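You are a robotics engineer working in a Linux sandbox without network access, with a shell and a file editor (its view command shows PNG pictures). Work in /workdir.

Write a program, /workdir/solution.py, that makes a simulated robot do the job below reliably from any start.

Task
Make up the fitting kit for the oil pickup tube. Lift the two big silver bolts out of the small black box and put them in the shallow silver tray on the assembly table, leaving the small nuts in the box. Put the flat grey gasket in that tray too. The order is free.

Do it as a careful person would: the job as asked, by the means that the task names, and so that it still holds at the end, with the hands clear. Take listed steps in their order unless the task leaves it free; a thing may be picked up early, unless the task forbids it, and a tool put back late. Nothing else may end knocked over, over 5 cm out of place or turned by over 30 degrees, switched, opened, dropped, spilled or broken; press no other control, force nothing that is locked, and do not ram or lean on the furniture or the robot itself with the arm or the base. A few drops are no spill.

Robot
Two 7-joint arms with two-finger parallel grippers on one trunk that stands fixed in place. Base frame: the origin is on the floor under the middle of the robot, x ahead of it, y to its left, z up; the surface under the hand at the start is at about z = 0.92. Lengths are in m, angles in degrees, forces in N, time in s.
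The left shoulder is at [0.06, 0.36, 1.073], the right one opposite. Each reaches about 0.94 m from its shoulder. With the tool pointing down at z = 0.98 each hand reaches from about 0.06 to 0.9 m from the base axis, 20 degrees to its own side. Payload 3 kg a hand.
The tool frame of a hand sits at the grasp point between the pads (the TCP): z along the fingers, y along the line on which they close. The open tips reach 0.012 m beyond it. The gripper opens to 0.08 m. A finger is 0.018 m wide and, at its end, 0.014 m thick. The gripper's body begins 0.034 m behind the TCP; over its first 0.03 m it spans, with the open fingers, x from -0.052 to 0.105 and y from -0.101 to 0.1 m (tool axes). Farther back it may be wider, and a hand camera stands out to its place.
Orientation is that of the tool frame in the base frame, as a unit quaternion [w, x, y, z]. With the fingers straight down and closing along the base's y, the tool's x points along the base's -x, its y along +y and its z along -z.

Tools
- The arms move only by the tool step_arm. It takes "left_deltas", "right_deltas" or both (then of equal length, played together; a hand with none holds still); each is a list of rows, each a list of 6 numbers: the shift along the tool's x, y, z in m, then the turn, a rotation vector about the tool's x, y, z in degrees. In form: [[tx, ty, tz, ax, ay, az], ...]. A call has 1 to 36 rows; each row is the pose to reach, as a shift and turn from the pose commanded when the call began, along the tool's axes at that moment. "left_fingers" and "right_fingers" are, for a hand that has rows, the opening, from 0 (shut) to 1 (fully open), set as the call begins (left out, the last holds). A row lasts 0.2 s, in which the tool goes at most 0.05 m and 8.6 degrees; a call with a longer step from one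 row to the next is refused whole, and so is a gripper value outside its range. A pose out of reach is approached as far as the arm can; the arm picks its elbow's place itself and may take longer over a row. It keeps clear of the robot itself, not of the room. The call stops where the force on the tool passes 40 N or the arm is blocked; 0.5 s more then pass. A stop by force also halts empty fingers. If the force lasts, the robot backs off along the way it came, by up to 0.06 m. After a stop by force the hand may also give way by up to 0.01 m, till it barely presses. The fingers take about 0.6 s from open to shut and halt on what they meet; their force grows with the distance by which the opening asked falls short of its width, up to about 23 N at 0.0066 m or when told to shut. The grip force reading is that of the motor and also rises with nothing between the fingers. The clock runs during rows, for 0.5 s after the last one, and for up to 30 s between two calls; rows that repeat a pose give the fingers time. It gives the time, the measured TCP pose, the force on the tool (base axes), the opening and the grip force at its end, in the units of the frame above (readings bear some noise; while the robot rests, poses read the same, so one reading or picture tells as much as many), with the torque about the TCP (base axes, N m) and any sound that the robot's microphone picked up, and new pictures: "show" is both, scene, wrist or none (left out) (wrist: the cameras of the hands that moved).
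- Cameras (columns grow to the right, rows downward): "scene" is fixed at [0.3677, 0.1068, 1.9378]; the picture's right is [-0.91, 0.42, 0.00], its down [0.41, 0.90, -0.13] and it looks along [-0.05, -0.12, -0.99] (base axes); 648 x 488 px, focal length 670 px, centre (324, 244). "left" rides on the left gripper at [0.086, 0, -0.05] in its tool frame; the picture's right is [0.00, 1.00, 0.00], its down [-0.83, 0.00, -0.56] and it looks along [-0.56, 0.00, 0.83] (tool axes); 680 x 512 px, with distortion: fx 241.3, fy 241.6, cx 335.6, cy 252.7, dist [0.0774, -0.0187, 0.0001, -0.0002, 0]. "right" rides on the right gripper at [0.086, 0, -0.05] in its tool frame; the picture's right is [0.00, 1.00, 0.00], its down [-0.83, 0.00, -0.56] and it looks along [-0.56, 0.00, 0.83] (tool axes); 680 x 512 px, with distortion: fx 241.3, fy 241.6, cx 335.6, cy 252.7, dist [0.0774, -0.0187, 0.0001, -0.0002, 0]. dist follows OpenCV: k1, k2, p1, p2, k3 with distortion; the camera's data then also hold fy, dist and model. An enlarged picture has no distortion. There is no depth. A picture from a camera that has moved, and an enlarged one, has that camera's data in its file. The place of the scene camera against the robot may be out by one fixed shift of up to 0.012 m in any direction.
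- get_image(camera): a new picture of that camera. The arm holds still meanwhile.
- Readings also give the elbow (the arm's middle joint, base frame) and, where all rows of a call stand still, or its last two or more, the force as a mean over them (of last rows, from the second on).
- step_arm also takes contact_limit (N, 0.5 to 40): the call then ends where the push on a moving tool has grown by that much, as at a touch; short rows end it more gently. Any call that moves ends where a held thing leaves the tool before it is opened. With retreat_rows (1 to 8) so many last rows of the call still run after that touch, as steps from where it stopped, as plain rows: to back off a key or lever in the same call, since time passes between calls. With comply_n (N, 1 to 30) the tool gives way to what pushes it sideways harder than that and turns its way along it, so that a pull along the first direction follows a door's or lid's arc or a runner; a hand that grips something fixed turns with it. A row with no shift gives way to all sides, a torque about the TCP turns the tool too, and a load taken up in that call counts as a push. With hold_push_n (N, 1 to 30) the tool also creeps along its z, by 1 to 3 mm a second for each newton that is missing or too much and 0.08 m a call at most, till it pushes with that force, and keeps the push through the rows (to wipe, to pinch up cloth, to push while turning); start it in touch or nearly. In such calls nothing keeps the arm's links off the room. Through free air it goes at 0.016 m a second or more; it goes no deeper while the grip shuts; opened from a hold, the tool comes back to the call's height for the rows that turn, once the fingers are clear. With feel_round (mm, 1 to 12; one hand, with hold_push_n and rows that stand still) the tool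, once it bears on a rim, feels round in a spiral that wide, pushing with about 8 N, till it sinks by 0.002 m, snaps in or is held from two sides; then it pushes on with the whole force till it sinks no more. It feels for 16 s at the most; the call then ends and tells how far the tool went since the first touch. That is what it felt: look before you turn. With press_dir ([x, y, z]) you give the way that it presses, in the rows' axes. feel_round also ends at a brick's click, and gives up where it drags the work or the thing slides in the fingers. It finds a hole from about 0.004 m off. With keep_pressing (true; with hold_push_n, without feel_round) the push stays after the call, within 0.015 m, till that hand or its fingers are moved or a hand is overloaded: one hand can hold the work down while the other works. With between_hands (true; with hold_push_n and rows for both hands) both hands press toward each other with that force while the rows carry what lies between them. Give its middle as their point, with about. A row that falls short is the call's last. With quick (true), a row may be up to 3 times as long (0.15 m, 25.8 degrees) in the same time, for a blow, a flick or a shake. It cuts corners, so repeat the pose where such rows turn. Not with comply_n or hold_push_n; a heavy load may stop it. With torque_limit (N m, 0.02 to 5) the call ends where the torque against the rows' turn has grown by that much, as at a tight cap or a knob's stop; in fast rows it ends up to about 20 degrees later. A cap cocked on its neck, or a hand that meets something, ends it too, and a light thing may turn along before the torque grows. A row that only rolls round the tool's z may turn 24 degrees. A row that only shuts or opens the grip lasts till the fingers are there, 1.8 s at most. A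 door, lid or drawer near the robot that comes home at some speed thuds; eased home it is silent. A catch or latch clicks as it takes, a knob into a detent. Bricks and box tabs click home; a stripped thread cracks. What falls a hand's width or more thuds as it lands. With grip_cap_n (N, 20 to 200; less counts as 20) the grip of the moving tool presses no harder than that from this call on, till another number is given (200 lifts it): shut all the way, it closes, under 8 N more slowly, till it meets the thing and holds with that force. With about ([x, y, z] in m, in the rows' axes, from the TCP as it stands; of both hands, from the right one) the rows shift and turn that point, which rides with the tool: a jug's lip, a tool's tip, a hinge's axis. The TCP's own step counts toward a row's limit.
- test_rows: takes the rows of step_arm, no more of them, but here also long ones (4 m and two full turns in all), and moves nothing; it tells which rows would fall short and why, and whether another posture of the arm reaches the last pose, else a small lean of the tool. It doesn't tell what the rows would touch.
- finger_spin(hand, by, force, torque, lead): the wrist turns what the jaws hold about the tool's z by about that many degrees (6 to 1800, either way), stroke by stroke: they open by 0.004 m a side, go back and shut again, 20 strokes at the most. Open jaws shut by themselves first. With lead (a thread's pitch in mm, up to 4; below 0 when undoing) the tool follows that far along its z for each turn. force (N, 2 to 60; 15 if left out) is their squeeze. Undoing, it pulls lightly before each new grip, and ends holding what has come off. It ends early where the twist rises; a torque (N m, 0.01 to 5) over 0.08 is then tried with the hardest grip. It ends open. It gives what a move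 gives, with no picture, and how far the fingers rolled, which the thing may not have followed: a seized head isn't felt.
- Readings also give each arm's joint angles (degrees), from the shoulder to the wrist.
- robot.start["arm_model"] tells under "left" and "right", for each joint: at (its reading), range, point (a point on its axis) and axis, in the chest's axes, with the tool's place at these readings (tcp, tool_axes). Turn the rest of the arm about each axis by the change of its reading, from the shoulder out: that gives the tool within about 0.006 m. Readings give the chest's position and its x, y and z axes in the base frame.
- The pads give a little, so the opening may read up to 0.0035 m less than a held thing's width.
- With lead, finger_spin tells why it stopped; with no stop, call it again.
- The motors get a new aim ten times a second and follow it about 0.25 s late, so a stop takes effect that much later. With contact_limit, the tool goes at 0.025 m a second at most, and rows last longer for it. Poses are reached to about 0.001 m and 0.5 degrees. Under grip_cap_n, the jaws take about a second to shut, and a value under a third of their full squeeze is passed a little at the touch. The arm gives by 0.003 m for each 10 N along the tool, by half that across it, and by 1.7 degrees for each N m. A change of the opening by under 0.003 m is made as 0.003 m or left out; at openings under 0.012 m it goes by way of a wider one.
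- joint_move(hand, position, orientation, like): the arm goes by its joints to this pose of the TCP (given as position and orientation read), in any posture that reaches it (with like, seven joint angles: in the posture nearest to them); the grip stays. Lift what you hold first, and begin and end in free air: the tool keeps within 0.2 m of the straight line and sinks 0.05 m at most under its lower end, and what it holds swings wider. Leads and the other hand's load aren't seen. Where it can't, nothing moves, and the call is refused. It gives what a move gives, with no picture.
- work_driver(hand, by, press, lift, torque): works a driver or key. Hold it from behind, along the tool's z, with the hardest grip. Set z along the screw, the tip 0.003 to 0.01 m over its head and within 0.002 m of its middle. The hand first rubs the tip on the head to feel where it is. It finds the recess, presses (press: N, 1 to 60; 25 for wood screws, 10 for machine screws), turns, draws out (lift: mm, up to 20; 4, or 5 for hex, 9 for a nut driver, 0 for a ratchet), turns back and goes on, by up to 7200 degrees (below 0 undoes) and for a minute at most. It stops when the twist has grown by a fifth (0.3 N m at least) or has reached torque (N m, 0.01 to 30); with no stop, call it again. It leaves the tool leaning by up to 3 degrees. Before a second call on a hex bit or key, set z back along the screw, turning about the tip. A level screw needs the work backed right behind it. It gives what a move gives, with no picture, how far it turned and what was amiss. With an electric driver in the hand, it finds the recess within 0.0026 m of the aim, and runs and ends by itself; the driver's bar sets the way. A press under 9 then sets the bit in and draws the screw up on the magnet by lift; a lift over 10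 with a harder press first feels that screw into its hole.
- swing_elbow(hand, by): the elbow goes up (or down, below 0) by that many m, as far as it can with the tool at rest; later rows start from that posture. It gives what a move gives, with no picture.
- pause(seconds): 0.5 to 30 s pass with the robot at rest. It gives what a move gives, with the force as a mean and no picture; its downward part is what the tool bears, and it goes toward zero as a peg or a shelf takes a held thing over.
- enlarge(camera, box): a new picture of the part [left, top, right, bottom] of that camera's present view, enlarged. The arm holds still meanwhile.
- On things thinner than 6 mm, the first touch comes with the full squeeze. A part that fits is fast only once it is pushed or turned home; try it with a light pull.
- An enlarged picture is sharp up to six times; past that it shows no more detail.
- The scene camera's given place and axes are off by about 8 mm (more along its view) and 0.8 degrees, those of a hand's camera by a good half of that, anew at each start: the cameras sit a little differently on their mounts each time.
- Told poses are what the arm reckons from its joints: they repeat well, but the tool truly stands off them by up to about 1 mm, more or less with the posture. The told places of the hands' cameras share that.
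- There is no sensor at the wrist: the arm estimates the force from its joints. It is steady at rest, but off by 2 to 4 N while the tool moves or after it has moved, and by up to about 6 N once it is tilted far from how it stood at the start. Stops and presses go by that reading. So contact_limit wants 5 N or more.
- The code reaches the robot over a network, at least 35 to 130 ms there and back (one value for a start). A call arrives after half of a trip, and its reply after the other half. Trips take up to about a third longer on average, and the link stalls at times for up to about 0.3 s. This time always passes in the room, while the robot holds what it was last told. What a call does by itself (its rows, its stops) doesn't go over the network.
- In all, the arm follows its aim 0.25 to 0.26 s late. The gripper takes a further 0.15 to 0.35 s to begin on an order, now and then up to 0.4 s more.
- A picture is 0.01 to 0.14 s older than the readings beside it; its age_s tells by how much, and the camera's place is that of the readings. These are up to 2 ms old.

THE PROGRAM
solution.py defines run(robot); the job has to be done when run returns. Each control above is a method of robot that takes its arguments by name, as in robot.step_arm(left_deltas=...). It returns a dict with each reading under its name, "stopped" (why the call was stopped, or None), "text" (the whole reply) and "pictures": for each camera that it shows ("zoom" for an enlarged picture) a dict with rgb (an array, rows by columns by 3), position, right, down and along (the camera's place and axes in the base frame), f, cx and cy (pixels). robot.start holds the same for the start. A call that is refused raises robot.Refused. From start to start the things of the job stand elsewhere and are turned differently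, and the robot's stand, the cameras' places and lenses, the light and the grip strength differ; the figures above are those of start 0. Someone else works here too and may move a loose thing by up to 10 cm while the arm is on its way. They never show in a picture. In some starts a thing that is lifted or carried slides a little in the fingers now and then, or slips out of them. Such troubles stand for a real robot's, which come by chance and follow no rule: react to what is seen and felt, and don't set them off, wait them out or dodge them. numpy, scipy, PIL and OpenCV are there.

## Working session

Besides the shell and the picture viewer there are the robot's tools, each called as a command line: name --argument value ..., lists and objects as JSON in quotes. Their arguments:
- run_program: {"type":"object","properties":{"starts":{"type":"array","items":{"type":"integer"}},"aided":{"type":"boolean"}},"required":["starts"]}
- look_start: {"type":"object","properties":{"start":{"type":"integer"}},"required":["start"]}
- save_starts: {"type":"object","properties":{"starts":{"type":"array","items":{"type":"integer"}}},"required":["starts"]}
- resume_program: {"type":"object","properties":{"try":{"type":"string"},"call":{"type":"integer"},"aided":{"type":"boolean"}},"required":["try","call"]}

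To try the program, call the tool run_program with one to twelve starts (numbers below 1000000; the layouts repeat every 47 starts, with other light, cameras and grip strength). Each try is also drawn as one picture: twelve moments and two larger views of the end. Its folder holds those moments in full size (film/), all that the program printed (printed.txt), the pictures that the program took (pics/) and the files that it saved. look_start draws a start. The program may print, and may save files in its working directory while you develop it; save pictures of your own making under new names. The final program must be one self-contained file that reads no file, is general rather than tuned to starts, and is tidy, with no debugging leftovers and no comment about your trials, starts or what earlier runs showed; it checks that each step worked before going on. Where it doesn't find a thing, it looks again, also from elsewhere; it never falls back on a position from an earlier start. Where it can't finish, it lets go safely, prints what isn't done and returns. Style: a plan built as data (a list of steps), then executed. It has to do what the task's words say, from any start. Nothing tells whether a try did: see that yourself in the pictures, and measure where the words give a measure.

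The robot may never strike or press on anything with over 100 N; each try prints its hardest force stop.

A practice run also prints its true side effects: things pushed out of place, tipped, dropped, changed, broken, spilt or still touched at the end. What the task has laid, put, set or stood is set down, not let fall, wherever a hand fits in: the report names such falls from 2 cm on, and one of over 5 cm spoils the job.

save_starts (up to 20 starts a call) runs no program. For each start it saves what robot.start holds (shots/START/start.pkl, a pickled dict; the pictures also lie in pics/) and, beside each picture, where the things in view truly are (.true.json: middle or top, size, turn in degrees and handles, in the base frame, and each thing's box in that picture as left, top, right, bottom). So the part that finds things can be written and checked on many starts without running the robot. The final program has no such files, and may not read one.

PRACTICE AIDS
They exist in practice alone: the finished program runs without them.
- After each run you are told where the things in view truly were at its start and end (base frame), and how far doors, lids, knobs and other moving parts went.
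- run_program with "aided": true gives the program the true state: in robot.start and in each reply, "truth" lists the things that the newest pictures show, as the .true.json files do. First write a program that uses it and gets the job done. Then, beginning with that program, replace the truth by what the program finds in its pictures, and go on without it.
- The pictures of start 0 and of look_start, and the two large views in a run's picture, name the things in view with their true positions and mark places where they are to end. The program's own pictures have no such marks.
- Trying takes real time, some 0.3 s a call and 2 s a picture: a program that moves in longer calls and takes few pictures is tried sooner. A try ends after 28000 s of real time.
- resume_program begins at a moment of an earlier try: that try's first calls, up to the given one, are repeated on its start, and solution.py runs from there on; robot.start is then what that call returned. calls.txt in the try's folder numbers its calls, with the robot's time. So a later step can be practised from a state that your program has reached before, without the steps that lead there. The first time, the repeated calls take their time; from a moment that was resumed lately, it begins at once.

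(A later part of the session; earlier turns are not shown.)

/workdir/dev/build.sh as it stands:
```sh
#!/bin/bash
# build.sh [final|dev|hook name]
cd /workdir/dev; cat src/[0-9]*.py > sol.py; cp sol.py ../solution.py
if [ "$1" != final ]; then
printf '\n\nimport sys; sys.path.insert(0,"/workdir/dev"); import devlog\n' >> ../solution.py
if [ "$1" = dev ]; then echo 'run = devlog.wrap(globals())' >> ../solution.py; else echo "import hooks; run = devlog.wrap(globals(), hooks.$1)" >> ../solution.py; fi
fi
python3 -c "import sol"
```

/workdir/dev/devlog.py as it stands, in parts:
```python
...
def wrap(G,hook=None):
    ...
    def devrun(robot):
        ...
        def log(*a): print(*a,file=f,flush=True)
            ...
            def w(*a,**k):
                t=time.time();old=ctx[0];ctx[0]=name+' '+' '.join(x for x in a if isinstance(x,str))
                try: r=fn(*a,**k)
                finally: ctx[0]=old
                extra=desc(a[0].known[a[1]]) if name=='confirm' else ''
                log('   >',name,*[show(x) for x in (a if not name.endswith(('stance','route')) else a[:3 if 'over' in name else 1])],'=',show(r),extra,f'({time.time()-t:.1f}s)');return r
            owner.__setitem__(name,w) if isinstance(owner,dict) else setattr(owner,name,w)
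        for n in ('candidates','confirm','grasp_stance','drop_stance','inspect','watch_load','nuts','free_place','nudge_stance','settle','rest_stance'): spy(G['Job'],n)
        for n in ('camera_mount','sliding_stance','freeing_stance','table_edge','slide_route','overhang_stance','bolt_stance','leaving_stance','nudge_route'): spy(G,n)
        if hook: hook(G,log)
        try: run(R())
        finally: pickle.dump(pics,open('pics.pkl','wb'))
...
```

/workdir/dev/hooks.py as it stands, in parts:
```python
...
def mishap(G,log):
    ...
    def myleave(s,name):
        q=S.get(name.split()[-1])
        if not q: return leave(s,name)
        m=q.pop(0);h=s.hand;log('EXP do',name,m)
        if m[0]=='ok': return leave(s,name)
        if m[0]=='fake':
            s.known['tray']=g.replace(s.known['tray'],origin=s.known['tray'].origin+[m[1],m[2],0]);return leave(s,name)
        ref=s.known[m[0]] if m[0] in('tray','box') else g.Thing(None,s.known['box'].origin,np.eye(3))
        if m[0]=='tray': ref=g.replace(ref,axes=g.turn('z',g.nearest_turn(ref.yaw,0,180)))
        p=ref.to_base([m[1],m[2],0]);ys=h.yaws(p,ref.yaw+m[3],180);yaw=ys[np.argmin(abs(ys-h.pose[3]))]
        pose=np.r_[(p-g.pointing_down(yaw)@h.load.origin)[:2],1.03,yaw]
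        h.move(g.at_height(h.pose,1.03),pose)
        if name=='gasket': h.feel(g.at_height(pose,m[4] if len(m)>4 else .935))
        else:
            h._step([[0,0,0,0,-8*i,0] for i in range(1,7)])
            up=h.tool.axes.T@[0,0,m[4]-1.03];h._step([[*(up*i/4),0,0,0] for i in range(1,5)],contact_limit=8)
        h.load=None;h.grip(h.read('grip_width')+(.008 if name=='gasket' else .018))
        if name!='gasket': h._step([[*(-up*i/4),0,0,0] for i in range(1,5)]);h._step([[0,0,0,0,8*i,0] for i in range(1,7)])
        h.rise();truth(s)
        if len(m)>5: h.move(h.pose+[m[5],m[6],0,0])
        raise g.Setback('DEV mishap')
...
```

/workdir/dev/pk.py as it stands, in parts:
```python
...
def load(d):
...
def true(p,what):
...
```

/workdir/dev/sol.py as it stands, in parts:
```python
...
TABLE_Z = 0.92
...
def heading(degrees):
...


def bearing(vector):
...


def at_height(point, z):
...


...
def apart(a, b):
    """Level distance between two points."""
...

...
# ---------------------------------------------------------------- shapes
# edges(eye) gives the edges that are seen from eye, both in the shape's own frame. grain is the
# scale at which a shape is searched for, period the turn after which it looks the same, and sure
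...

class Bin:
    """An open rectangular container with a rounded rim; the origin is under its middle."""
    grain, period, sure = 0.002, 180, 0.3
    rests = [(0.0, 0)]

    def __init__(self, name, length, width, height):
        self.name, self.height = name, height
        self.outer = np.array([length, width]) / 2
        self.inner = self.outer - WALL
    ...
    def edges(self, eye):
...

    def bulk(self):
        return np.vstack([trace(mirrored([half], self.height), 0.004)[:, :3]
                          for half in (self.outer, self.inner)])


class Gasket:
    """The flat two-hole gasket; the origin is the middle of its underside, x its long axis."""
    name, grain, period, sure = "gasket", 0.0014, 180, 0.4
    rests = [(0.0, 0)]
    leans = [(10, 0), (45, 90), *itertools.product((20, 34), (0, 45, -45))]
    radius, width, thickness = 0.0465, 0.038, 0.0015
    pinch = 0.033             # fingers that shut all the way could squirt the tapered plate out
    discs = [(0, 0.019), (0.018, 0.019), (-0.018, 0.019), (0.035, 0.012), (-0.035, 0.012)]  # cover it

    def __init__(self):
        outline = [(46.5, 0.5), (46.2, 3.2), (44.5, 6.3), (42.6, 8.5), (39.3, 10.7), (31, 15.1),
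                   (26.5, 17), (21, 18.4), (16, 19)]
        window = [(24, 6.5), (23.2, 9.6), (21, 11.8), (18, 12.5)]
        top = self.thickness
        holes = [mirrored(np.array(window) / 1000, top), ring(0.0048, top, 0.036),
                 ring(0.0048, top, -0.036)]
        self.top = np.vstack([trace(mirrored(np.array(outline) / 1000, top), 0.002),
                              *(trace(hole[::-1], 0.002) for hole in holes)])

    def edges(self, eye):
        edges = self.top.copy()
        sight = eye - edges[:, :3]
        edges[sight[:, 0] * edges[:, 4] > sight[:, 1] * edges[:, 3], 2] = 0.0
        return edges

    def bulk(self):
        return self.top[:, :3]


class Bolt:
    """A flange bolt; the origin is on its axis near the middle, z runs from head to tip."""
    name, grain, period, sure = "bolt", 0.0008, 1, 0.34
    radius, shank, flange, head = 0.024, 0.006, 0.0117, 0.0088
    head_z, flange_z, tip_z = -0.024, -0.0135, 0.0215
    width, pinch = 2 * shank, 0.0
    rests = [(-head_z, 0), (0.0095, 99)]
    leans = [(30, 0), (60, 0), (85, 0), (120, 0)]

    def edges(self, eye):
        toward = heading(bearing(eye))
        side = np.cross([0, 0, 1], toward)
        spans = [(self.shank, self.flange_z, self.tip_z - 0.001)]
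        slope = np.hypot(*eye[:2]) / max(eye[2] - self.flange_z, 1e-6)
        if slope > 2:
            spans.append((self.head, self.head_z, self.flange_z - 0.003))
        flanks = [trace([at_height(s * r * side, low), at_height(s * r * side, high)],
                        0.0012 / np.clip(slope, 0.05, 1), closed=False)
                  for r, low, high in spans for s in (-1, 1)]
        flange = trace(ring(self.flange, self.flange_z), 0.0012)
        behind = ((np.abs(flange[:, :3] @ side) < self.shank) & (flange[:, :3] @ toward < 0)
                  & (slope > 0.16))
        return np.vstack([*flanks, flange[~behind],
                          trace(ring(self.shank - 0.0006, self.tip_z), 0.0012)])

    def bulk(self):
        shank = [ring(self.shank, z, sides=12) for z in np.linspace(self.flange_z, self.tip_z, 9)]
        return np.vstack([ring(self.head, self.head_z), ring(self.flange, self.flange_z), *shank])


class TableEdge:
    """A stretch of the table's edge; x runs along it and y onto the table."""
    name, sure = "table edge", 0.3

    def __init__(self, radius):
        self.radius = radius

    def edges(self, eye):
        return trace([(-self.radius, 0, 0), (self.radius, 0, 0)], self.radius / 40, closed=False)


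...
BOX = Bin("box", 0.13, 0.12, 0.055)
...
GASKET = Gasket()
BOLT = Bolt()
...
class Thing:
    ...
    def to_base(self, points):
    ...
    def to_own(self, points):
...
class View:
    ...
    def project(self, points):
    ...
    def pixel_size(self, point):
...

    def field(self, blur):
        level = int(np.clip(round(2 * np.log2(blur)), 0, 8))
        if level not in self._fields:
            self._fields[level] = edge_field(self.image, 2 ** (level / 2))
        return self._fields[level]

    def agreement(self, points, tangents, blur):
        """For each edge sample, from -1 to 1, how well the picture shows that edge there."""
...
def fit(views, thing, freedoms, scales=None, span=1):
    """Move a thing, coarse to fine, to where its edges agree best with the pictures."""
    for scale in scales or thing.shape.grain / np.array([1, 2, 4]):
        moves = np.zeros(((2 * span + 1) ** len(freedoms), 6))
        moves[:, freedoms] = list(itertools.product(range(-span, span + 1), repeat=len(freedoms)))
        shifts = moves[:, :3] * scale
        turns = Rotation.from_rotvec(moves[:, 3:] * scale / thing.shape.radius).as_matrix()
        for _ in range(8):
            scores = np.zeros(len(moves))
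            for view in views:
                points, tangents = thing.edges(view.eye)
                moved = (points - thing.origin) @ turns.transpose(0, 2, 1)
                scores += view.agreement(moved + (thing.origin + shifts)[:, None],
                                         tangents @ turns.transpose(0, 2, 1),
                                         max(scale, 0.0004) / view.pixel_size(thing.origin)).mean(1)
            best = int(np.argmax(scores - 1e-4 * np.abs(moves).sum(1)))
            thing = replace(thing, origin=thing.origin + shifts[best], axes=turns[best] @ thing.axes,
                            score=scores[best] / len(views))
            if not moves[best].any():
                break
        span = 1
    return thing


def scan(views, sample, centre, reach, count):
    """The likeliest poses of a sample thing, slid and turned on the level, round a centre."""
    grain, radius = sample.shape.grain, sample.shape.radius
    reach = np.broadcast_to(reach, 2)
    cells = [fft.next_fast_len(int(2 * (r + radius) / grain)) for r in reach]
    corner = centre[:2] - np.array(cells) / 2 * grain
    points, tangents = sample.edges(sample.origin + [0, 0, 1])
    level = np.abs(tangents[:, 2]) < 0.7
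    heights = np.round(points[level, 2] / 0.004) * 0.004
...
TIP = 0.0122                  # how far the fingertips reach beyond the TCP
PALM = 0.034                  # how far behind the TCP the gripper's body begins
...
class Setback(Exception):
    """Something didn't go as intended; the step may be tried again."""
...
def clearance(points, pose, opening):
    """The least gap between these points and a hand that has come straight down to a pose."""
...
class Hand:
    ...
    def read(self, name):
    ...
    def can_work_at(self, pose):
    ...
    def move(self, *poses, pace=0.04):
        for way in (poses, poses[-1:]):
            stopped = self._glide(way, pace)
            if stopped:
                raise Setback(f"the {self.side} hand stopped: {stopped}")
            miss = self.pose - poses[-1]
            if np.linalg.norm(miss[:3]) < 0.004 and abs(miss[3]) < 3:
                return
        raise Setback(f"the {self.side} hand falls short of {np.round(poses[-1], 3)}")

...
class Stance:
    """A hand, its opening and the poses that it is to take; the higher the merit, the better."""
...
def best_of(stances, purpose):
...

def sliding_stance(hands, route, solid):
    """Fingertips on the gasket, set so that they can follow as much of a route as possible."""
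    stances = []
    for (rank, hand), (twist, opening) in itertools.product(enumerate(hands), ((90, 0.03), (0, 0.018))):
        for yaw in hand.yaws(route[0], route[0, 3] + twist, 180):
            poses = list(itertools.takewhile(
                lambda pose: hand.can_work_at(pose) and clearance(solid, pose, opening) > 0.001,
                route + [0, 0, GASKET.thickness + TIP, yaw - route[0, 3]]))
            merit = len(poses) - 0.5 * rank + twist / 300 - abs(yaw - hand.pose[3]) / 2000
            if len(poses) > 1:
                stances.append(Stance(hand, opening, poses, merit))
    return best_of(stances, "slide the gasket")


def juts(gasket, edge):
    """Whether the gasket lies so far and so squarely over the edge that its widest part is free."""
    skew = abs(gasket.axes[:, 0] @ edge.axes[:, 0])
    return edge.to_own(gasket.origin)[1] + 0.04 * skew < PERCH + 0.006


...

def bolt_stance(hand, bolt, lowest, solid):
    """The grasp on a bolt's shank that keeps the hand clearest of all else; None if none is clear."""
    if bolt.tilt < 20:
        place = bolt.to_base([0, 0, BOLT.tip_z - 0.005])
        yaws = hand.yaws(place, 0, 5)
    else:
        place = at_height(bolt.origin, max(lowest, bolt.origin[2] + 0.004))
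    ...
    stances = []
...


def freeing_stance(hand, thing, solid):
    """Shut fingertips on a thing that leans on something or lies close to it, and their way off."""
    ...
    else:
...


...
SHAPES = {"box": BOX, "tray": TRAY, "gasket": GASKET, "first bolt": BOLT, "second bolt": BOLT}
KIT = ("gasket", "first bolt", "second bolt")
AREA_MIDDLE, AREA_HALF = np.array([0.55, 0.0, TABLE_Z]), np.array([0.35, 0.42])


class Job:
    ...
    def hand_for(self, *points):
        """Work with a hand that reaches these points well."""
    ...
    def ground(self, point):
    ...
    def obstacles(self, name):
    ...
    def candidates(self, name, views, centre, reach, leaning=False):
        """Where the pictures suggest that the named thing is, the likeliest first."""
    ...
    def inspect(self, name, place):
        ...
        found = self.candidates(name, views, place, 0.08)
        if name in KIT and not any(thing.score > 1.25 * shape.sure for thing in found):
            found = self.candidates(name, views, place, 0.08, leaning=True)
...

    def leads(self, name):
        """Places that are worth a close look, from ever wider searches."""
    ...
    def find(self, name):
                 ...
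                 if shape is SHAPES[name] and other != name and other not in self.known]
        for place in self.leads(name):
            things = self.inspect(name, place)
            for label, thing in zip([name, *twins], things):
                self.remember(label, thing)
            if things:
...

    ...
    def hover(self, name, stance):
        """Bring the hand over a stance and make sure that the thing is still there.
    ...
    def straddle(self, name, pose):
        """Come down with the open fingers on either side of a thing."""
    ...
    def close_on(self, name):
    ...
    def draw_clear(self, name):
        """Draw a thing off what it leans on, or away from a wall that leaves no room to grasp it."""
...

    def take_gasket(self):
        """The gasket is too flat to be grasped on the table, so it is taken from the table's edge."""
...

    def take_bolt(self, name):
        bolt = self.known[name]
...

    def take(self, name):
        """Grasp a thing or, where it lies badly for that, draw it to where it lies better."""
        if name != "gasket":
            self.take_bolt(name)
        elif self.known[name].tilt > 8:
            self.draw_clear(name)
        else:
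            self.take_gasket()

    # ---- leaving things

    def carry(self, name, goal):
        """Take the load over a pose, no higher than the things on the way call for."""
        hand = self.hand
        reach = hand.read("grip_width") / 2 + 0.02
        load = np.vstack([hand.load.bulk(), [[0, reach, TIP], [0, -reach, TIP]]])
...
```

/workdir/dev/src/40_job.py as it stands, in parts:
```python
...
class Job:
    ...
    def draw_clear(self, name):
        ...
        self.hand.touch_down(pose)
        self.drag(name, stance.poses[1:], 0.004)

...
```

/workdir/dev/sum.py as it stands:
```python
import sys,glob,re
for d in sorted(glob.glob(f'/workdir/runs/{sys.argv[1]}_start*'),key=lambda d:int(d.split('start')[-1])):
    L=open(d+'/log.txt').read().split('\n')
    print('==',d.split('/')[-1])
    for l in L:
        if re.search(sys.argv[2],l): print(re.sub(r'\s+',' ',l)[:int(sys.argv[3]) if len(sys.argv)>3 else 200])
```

```bash
cd /workdir/dev; cat > ed.py <<'EOF'
def sub(f,a,b):
    import glob
    f=glob.glob(f'/workdir/dev/src/{f}*')[0]
    s=open(f).read();assert s.count(a)==1,(f,a,s.count(a));open(f,'w').write(s.replace(a,b))
def between(f,a,b,new):
    import glob
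    f=glob.glob(f'/workdir/dev/src/{f}*')[0]
    s=open(f).read();assert s.count(a)==1,(f,a,s.count(a));i=s.index(a);j=s.index(b,i+1);open(f,'w').write(s[:i]+new+s[j:])
EOF
python3 - <<'EOF'
from ed import *
between('10','# edges(eye) gives','class Bin','''
class Shape:
    """A kind of thing that can be matched to pictures.

    edges(eye) gives the edges that are seen from eye and bulk() points that a hand must keep off,
    all in the shape's own frame. grain is the scale at which the shape is searched for, period the
    turn after which it looks the same, and sure the score from which a match is believed. rests
    lists the (height, tilt) at which it lies on level ground, and leans some (tilt, spin) at which
    it may lie against something. It is grasped across one of its holds, by closing to its pinch.
    """
    leans = ()

    def grade(self, score, thing, view):
        """The worth of a match in one view, given how well its edges agree."""
        return score


''')
for c in ('Bin','Gasket','Bolt','TableEdge','Fingers'): sub('10',f'class {c}:',f'class {c}(Shape):')
sub('10','''    pinch = 0.033             # fingers that shut all the way could squirt the tapered plate out
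''','''    holds = [(-0.01, 0, 0), (0, 0, 0), (0.01, 0, 0)]
    pinch = 0.033             # fingers that shut all the way could squirt the tapered plate out
''')
sub('10','''    def bulk(self):
        return self.top[:, :3]
''','''    def grade(self, score, thing, view):
        """Seen edge on, the gasket would match any straight line."""
        eye = thing.to_own(view.eye)
        return score * min(1.0, 2 * abs(eye[2]) / np.linalg.norm(eye))

    def bulk(self):
        return self.top[:, :3]
''')
sub('10','''    width, pinch = 2 * shank, 0.0
''','''    width, pinch, holds = 2 * shank, 0.0, [(0, 0, 0), (0, 0, 0.006)]
''')
sub('10','''    def bulk(self):
        shank = ''','''    def grade(self, score, thing, view):
        """Seen closely from the side, the shank has to show the regular ridges of its thread."""
        if thing.tilt < 45 or view.pixel_size(thing.origin) > 0.0005:
            return score
        front = self.shank * heading(bearing(thing.to_own(view.eye)))
        line = np.linspace(at_height(front, -0.006), at_height(front, 0.018), 97)     # twelve turns
        power = np.abs(fft.rfft(np.diff(view.shade(thing.to_base(line))) * np.hanning(96))) ** 2
        return score + 0.4 * power[11:15].sum() / (power[:24].sum() + 0.15) - 0.1

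    def bulk(self):
        shank = ''')
sub('20','''    def field(self, blur):
''','''    def shade(self, points):
        return ndimage.map_coordinates(self.image[..., 1], self.project(points).T[::-1], order=1)

    def field(self, blur):
''')
between('20','        for _ in range(8):\n            scores','def scan','''        for _ in range(8):
            scores = []
            for view in views:
                points, tangents = thing.edges(view.eye)
                moved = (points - thing.origin) @ turns.transpose(0, 2, 1)
                blur = max(scale, 0.0004) / view.pixel_size(thing.origin)
                scores.append(view.agreement(moved + (thing.origin + shifts)[:, None],
                                             tangents @ turns.transpose(0, 2, 1), blur).mean(1))
            best = int(np.argmax(sum(scores) - 1e-4 * np.abs(moves).sum(1)))
            thing = replace(thing, origin=thing.origin + shifts[best], axes=turns[best] @ thing.axes)
            if not moves[best].any():
                break
        span = 1
    grades = [thing.shape.grade(score[best], thing, view) for score, view in zip(scores, views)]
    return replace(thing, score=float(np.mean(grades)))


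''')
between('35','def sliding_stance','def juts','''def sliding_stance(hands, route, solid):
    """Fingertips on the gasket, set so that they can follow as much of a route as possible."""
    stances, opening = [], 0.028
    for rank, hand in enumerate(hands):
        for yaw in hand.yaws(route[0], route[0, 3], 15):
            twist = yaw - route[0, 3]
            poses = list(itertools.takewhile(
                lambda pose: hand.can_work_at(pose) and clearance(solid, pose, opening) > 0.002,
                route + [0, 0, GASKET.thickness + TIP, twist]))
            across = np.sin(np.radians(twist)) ** 2
            merit = len(poses) - 0.5 * rank + 0.3 * across - abs(yaw - hand.pose[3]) / 2000
            if len(poses) > 1:
                stances.append(Stance(hand, opening, poses, merit))
    return best_of(stances, "slide the gasket")


''')
between('35','def bolt_stance','def freeing_stance','''def grasp_stance(hand, thing, ground, solid):
    """The grasp on a bolt or a leaning gasket that keeps the hand clearest; None if none is clear."""
    if thing.shape is BOLT and thing.tilt < 20:
        places, yaws = [thing.to_base([0, 0, BOLT.tip_z - 0.005])], hand.yaws(thing.origin, 0, 5)
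    elif thing.shape is GASKET and abs(thing.axes[2, 1]) > 0.25:
        return None
    else:
        holds = thing.to_base(thing.shape.holds)
        levels = (ground + TIP + 0.0015, TABLE_Z + BOX.height - PALM + 0.001)
        places = [at_height(hold, max(level, hold[2] + 0.003))
                  for hold, level in itertools.product(holds, levels) if level - TIP < hold[2] - 0.002]
        yaws = hand.yaws(thing.origin, bearing(holds[-1] - holds[0]), 180)
    stances = []
    for place, yaw, play in itertools.product(places, yaws, (0.004, 0.005, 0.007)):
        pose, opening = np.r_[place, yaw], thing.shape.width + 2 * play
        room = min(clearance(solid, pose, opening), 0.008)
        strain = 1e-5 * abs(yaw - bearing(place - hand.shoulder)) + 0.1 * apart(place, thing.origin)
        if room > -0.001:
            stances.append(Stance(hand, opening, [pose], room + 0.8 * play - strain))
    return max(stances, key=lambda stance: stance.merit, default=None)


''')
between('40','    def take_bolt','    # ---- leaving things','''    def take(self, name):
        """Grasp a thing or, where it lies badly for that, draw it to where it lies better."""
        thing = self.known[name]
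        if thing.shape is GASKET and thing.tilt < 8:
            self.take_from_edge()
            return
        hand = self.hand_for(thing.origin, self.known["tray"].origin)
        stance = grasp_stance(hand, thing, self.ground(thing.origin), self.obstacles(name))
        if stance is None:
            self.draw_clear(name)
        else:
            self.straddle(name, self.hover(name, stance)[1])
            self.close_on(name)

''')
sub('40','def take_gasket(self)','def take_from_edge(self)')
sub('40','''        for place in self.leads(name):
            things''','''        for place in self.leads(name):
            if SHAPES[name] is BOLT and apart(place, self.known["box"].origin) > BOLT_RANGE:
                continue
            things''')
sub('40','''np.array([0.35, 0.42])
''','''np.array([0.35, 0.42])
BOLT_RANGE = 0.4              # bolts farther than this from the box belong to other work
''')
sub('40','thing.score > 1.25 * shape.sure','thing.score > 1.15 * shape.sure')
sub('30','''        raise Setback(f"the {self.side} hand falls short''','''        self.reading = self.robot.swing_elbow(hand=self.side, by=0.2)
        raise Setback(f"the {self.side} hand falls short''')
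EOF
sed -i "s/'bolt_stance'/'grasp_stance'/" devlog.py; ./build.sh mishap
cat > t7.py <<'EOF'
from pk import *
import sol,re,sys
from multiprocessing import Pool
run,name=sys.argv[1],sys.argv[2]
P=load(run);cases=[]
for l in open(f'/workdir/runs/{run}/log.txt'):
    m=re.search(r'candidates +(?:\w+ )?'+name+r' \[(pic[^\]]*)\] \[([^\]]*)\] (0\.080) =',l)
    if m:
        c=(tuple(int(x) for x in re.findall(r'\d+',m[1])),tuple(float(x) for x in m[2].split()))
        if c not in cases: cases.append(c)
class J(Job):
    def __init__(s,i): s.known={k:next(true(p,k) for p in P[i::-1] if true(p,k)) for k in ('box','tray')}
def one(a):
    ids,c=a
    V=[view(P[i]) for i in ids];T=[t for t in P[ids[0]]['truth'] if t['name']=='flange '+name and sorted(t['size'])[1]>.02]
    F=J(ids[0]).candidates('first bolt' if name=='bolt' else name,V,np.array(c),.08,leaning=name=='gasket' or ids[0]%3==0);o=[];false=0
    for f in F:
        t=[t for t in T if apart(t['centre'],f.origin)<.014]
        if t: o.append((t[0]['tilt'],f.score,apart(t[0]['centre'],f.origin)*1000))
        else: false=max(false,f.score)
    return o,false
with Pool(2) as p: R=p.map(one,cases)
L=np.array([x for o,_ in R for x in o]);ly=L[L[:,0]>10];up=L[L[:,0]<10]
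print(' tilted',np.sort(ly[:,1]).round(2),'err',np.percentile(ly[:,2],[50,90,100]).round(1),'\n up',np.sort(up[:,1]).round(2),'\n false',np.sort([f for _,f in R])[::-1][:10].round(2))
EOF
export OMP_NUM_THREADS=1; time python3 t7.py 021_start3 bolt; python3 t7.py 021_start0 gasket
```

```text
 tilted [0.23 0.31 0.34 0.37 0.38 0.42 0.42 0.42 0.44 0.46 0.47 0.48 0.5  0.5
 0.56 0.57 0.57 0.59 0.59] err [2.2 3.2 7. ] 
 up [0.3  0.48 0.5  0.5  0.51 0.51 0.51 0.52 0.52 0.52 0.52] 
 false [0.29 0.29 0.29 0.27 0.25 0.24 0.24 0.23 0.23 0.23]
 tilted [0.56 0.56 0.56 0.57 0.58 0.59 0.59 0.59] err [0.9 1.1 1.2] 
 up [0.72 0.8 ] 
 false [0.32 0.31 0.31 0.31 0.27 0.27 0.26 0.25 0.25 0.16]
real	1m33.816s
user	2m59.810s
sys	0m1.890s
```

```bash
cd /workdir/dev; sed -i 's/for i in range(1,5)\],contact_limit=8)/for i in range(1,5)])/' hooks.py; sed -i 's/self.drag(name, stance.poses\[1:\], 0.004)/self.drag(name, stance.poses[1:], 0.006)/' src/40_job.py; ./build.sh mishap
```

```text
(no output)
```

run_program --starts '[0,2,3]' --aided true

```text
start 0: the program ran to its end; ended at 204 s after 85 calls; force stops 0; side effects: none; picture: runs/022_start0/film.png
truly, at the start (base frame, m): flange bolt middle [0.365, -0.03, 0.947], turned -90.0 degrees; parts tray middle [0.436, 0.183, 0.935], turned 46.0 degrees; flange bolt middle [0.315, 0.03, 0.947], turned -90.0 degrees; flange gasket middle [0.578, -0.2, 0.921], turned 119.0 degrees; nut middle [0.305, -0.035, 0.928], turned -90.0 degrees; nut middle [0.375, 0.035, 0.928], turned -90.0 degrees; nut middle [0.34, 0.0, 0.928], turned -90.0 degrees; empty plastic bag middle [0.656, 0.012, 0.925], its own corners [[0.611, 0.058, 0.938], [0.587, 0.03, 0.923], [0.696, -0.044, 0.92], [0.725, -0.006, 0.922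]], 71% lying open; oil pickup tube middle [0.795, -0.073, 0.938], turned -90.0 degrees; parts tray middle [0.34, 0.0, 0.947], turned -90.0 degrees; sponge middle [0.535, 0.5, 0.936]; long flange bolt middle [0.878, -0.149, 0.945], turned -56.0 degrees; long flange bolt middle [0.879, -0.133, 0.945], turned -67.0 degrees; long flange bolt middle [0.88, -0.117, 0.945], turned -81.0 degrees; long flange bolt middle [0.879, -0.102, 0.945], turned -76.0 degrees; dead blow mallet middle [0.734, 0.433, 0.951], turned -89.0 degrees
truly, at the end (base frame, m): flange bolt middle [0.365, -0.03, 0.947], turned -90.0 degrees; parts tray middle [0.436, 0.183, 0.935], turned 46.0 degrees; flange bolt middle [0.315, 0.03, 0.947], turned -90.0 degrees; flange gasket middle [0.435, 0.185, 0.925], turned 47.0 degrees; nut middle [0.305, -0.035, 0.928], turned -90.0 degrees; nut middle [0.375, 0.035, 0.928], turned -90.0 degrees; nut middle [0.34, 0.0, 0.928], turned -90.0 degrees; sponge middle [0.535, 0.5, 0.936]; fuel injector middle [0.525, 0.73, 0.995], turned -90.0 degrees; piston middle [0.62, 0.62, 0.972], turned -70.0 degrees; tappet middle [0.607, 0.71, 0.947], turned -90.0 degrees; tappet middle [0.611, 0.755, 0.947], turned -90.0 degrees
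put the gasket in the tray: DEV mishap
put the gasket in the tray: DEV mishap

start 2: the program ran to its end; ended at 189 s after 94 calls; force stops 0; side effects: none; picture: runs/022_start2/film.png
truly, at the start (base frame, m): flange bolt middle [0.415, -0.03, 0.947], turned -90.0 degrees; parts tray middle [0.445, 0.185, 0.935], turned -139.0 degrees; flange bolt middle [0.365, 0.03, 0.947], turned -90.0 degrees; flange gasket middle [0.576, -0.112, 0.921], turned -5.0 degrees; nut middle [0.355, -0.035, 0.928], turned -90.0 degrees; nut middle [0.425, 0.035, 0.928], turned -90.0 degrees; nut middle [0.39, 0.0, 0.928], turned -90.0 degrees; empty plastic bag middle [0.706, 0.012, 0.925], its own corners [[0.661, 0.058, 0.938], [0.637, 0.03, 0.923], [0.746, -0.044, 0.92], [0.775, -0.006, 0.922]], 71% lying open; oil pickup tube middle [0.845, -0.073, 0.938], turned -90.0 degrees; sponge middle [0.585, 0.5, 0.936]; dead blow mallet middle [0.784, 0.433, 0.951], turned -89.0 degrees; parts tray middle [0.39, 0.0, 0.947], turned -90.0 degrees; seal bag middle [0.731, 0.094, 0.923], turned -90.0 degrees; long flange bolt middle [0.929, -0.133, 0.945], turned -67.0 degrees; long flange bolt middle [0.928, -0.149, 0.945], turned -56.0 degrees; long flange bolt middle [0.93, -0.117, 0.945], turned -81.0 degrees
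truly, at the end (base frame, m): flange bolt middle [0.415, -0.03, 0.947], turned -90.0 degrees; parts tray middle [0.445, 0.185, 0.935], turned -139.0 degrees; flange bolt middle [0.365, 0.03, 0.947], turned -90.0 degrees; flange gasket middle [0.445, 0.186, 0.925], turned -139.0 degrees; nut middle [0.355, -0.035, 0.928], turned -90.0 degrees; nut middle [0.425, 0.035, 0.928], turned -90.0 degrees; nut middle [0.39, 0.0, 0.928], turned -90.0 degrees; sponge middle [0.585, 0.5, 0.936]; piston middle [0.67, 0.62, 0.972], turned -70.0 degrees; tappet middle [0.657, 0.71, 0.947], turned -90.0 degrees
put the gasket in the tray: the gasket is no longer where it was
put the gasket in the tray: DEV mishap
put the gasket in the tray: the right hand falls short of [ 0.594  0.278  1.03  60.   ]

start 3: the program ran to its end; ended at 203 s after 123 calls; force stops 1, the hardest at 52 N; side effects: flange bolt was let fall 3 cm into its place; picture: runs/022_start3/film.png
truly, at the start (base frame, m): flange bolt middle [0.415, -0.03, 0.947], turned -90.0 degrees; parts tray middle [0.538, 0.204, 0.935], turned -34.0 degrees; flange bolt middle [0.365, 0.03, 0.947], turned -90.0 degrees; flange gasket middle [0.586, -0.103, 0.921], turned -10.0 degrees; nut middle [0.355, -0.035, 0.928], turned -90.0 degrees; nut middle [0.425, 0.035, 0.928], turned -90.0 degrees; nut middle [0.39, 0.0, 0.928], turned -90.0 degrees; parts tray middle [0.39, 0.0, 0.947], turned -90.0 degrees; empty plastic bag middle [0.706, 0.012, 0.925], its own corners [[0.661, 0.058, 0.938], [0.637, 0.03, 0.923], [0.746, -0.044, 0.92], [0.775, -0.006, 0.922]], 71% lying open; sponge middle [0.585, 0.5, 0.936]; oil pickup tube middle [0.845, -0.073, 0.938], turned -90.0 degrees; seal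 bag middle [0.731, 0.094, 0.923], turned -90.0 degrees; dead blow mallet middle [0.784, 0.433, 0.951], turned -89.0 degrees
truly, at the end (base frame, m): flange bolt middle [0.577, 0.221, 0.934], turned -116.0 degrees; parts tray middle [0.539, 0.205, 0.935], turned -34.0 degrees; flange bolt middle [0.541, 0.206, 0.934], turned -81.0 degrees; flange gasket middle [0.586, -0.103, 0.921], turned -10.0 degrees; nut middle [0.358, -0.037, 0.928], turned -88.0 degrees; nut middle [0.425, 0.041, 0.928], turned -87.0 degrees; nut middle [0.391, 0.0, 0.928], turned -88.0 degrees; sponge middle [0.585, 0.5, 0.936]; piston middle [0.67, 0.62, 0.972], turned -70.0 degrees
put the first bolt in the tray: DEV mishap
put the first bolt in the tray: DEV mishap
put the second bolt in the tray: DEV mishap
put the second bolt in the tray: DEV mishap
```

```bash
cd /workdir; python3 dev/sum.py 022 'EXP (do|truth)|PRINT (put|Not|DEV \w+ 0\.[1-9])|inspect +(gas|fir|sec)|freeing|grasp_st|sliding|False' 175 | sed -E 's/ X\[[^ ]*//; s/inspect (.*) \[[ 0-9.e+-]*\] =/inspect \1/; s/\[(right left|left right)\] = //'
```

```text
== 022_start0
 > inspect gasket [[0.5784,-0.1998,0.92]/119/0:0.74] (14.6s)
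 > sliding_stance r [0.5784,-0.1998,0.9337]/29 (7, '[0.5781,-0.2393,0.9337]/-0') open 0.028 merit 7.2900 (0.0s)
EXP do gasket ['tray', 0.0, 0.035, 90, 0.965]
EXP truth B[0.315,0.03,0.947]/-90/0 B[0.365,-0.03,0.947]/-90/0 G[0.418,0.201,0.941]/136/21 T[0.436,0.183,0.935]/46/0
PRINT put the gasket in the tray: DEV mishap
 > inspect gasket [[0.4184,0.2026,0.9402]/-44/21:0.59] (44.3s)
 > grasp_stance right = r [0.4184,0.2026,0.9432]/136 open 0.052 merit 0.0128 (0.0s)
EXP do gasket ['tray', 0.06, 0.0, 0, 0.965]
EXP truth B[0.315,0.03,0.947]/-90/0 B[0.365,-0.03,0.947]/-90/0 G[0.474,0.212,0.94]/47/20 T[0.436,0.183,0.935]/46/0
PRINT put the gasket in the tray: DEV mishap
 > inspect gasket [[0.4741,0.2128,0.9405]/-133/20:0.59] (42.5s)
 > grasp_stance right = r [0.4805,0.2197,0.9469]/47 open 0.046 merit 0.0088 (0.0s)
EXP do gasket ['fake', 0.05, 0.04]
 > confirm tray pic24 = False [0.4375,0.1845,0.92]/45/0:0.28 (1.0s)
 > inspect gasket [[0.4355,0.1854,0.924]/47/0:0.82] (12.3s)
== 022_start2
 > inspect gasket [[0.5752,-0.112,0.92]/175/0:0.75] (16.2s)
 > sliding_stance r [0.5752,-0.1120,0.9337]/85 (14, '[0.5755,-0.1995,0.9337]/18') open 0.028 merit 14.2665 (0.0s)
 > confirm gasket pic9 = False [0.6252,-0.042,0.92]/175/0:0.75 (0.3s)
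PRINT put the gasket in the tray: the gasket is no longer where it was
 > inspect gasket [[0.5762,-0.1116,0.92]/175/0:0.53] (13.8s)
 > sliding_stance r [0.5762,-0.1116,0.9337]/85 (15, '[0.5766,-0.2061,0.9337]/3') open 0.028 merit 15.2664 (0.1s)
 > sliding_stance r [0.5763,-0.2074,0.9337]/3 (6, '[0.5764,-0.2362,0.9337]/0') open 0.028 merit 6.3000 (0.1s)
EXP do gasket ['tray', 0.0, -0.075, 90, 0.965]
EXP truth B[0.365,0.03,0.947]/-90/0 B[0.415,-0.03,0.947]/-90/0 G[0.498,0.123,0.939]/-48/24 T[0.445,0.185,0.935]/-139/0
PRINT put the gasket in the tray: DEV mishap
 > inspect gasket [[0.4977,0.1235,0.939]/-47/24:0.55] (36.6s)
 > grasp_stance right = r [0.4915,0.1302,0.9461]/133 open 0.052 merit 0.0090 (0.0s)
EXP do gasket ['abs', 0.2, 0.27, 60, 0.935, 0, -0.2]
PRINT put the gasket in the tray: the right hand falls short of [ 0.594 0.278 1.03 60. ]
 > inspect gasket [[0.4442,0.1853,0.924]/41/0:0.82] (9.6s)
== 022_start3
 > inspect first bolt [[0.3652,0.0303,0.948]/3/0:0.52 [0.4156,-0.0295,0.948]/15/0:0.51] (10.3s)
 > grasp_stance right = r [0.3652,0.0303,0.9645]/45 open 0.026 merit 0.0048 (0.0s)
EXP do first bolt ['box', 0.02, 0.02, 0, 1.0]
EXP truth B[0.371,0.014,0.934]/9/99 B[0.415,-0.03,0.947]/-90/0 G[0.586,-0.103,0.921]/-10/0 T[0.538,0.204,0.935]/-34/0
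PRINT put the first bolt in the tray: DEV mishap
 > inspect first bolt [[0.3737,0.0131,0.9335]/-86/99:0.41] (13.4s)
 > grasp_stance right = r [0.3737,0.0131,0.9420]/94 open 0.022 merit 0.0046 (0.0s)
EXP do first bolt ['abs', 0.13, 0.05, 0, 0.96]
EXP truth B[0.413,-0.031,0.947]/-89/0 B[0.538,0.032,0.93]/-53/99 G[0.586,-0.103,0.921]/-10/0 T[0.538,0.204,0.935]/-34/0
PRINT put the first bolt in the tray: DEV mishap
 > inspect first bolt [[0.5377,0.033,0.9295]/157/99:0.51] (14.4s)
 > grasp_stance right = r [0.5377,0.0330,0.9337]/157 open 0.026 merit 0.0124 (0.0s)
EXP do first bolt ['ok']
 > inspect first bolt [[0.5398,0.2068,0.9335]/164/99:0.51] (21.5s)
 > inspect second bolt [[0.4134,-0.0306,0.948]/35/0:0.49] (10.7s)
 > grasp_stance left = l [0.4134,-0.0306,0.9645]/-40 open 0.026 merit 0.0055 (0.0s)
EXP do second bolt ['box', -0.035, -0.035, 40, 1.0]
EXP truth B[0.412,-0.024,0.934]/-166/99 B[0.541,0.206,0.933]/-81/99 G[0.586,-0.103,0.921]/-10/0 T[0.539,0.205,0.935]/-34/0
PRINT put the second bolt in the tray: DEV mishap
 > inspect second bolt [[0.4116,-0.0246,0.9335]/100/99:0.41] (11.7s)
 > grasp_stance left = l [0.4105,-0.0188,0.9420]/-80 open 0.020 merit 0.0033 (0.0s)
EXP do second bolt ['tray', 0, 0.03, 0, 0.975]
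EXP truth B[0.541,0.206,0.934]/-81/99 B[0.577,0.221,0.934]/-116/99 G[0.586,-0.103,0.921]/-10/0 T[0.539,0.205,0.935]/-34/0
PRINT put the second bolt in the tray: DEV mishap
 > inspect second bolt [[0.5751,0.2187,0.9335]/153/99:0.58] (15.7s)
```

```bash
cd /workdir; sed 's/  */ /g' runs/022_start3/log.txt | grep -E "^[0-9]+ [0-9.]+ [lr] [0-9]+ \[.*(row|stop)|EXP do" | cut -c1-170; grep -h "PRINT DEV" runs/02[12]*/log.txt | awk '$4>0.05' | tr '\n' ';' | sed 's/PRINT DEV //g'
```

```text
EXP do first bolt ['box', 0.02, 0.02, 0, 1.0]
EXP do first bolt ['abs', 0.13, 0.05, 0, 0.96]
43 71.5 r 4 [0.5196, 0.0551, 1.0055] j7 103.3 F [0.9, -0.9, 2.4] w 0.0103 16.6 row 4 (right hand): the force on the tool passed its limit 
EXP do first bolt ['ok']
EXP do second bolt ['box', -0.035, -0.035, 40, 1.0]
EXP do second bolt ['tray', 0, 0.03, 0, 0.975]
box 0.08 4.29 0.0025;tray 0.47 0.76 0.0005;tray 0.4 0.57 0.0032;tray 0.4 0.53 0.0014;tray 0.39 0.5 0.0032;box 0.08 4.23 0.0025;
```

```bash
cd /workdir/dev; ./build.sh dev
```

```text
(no output)
```

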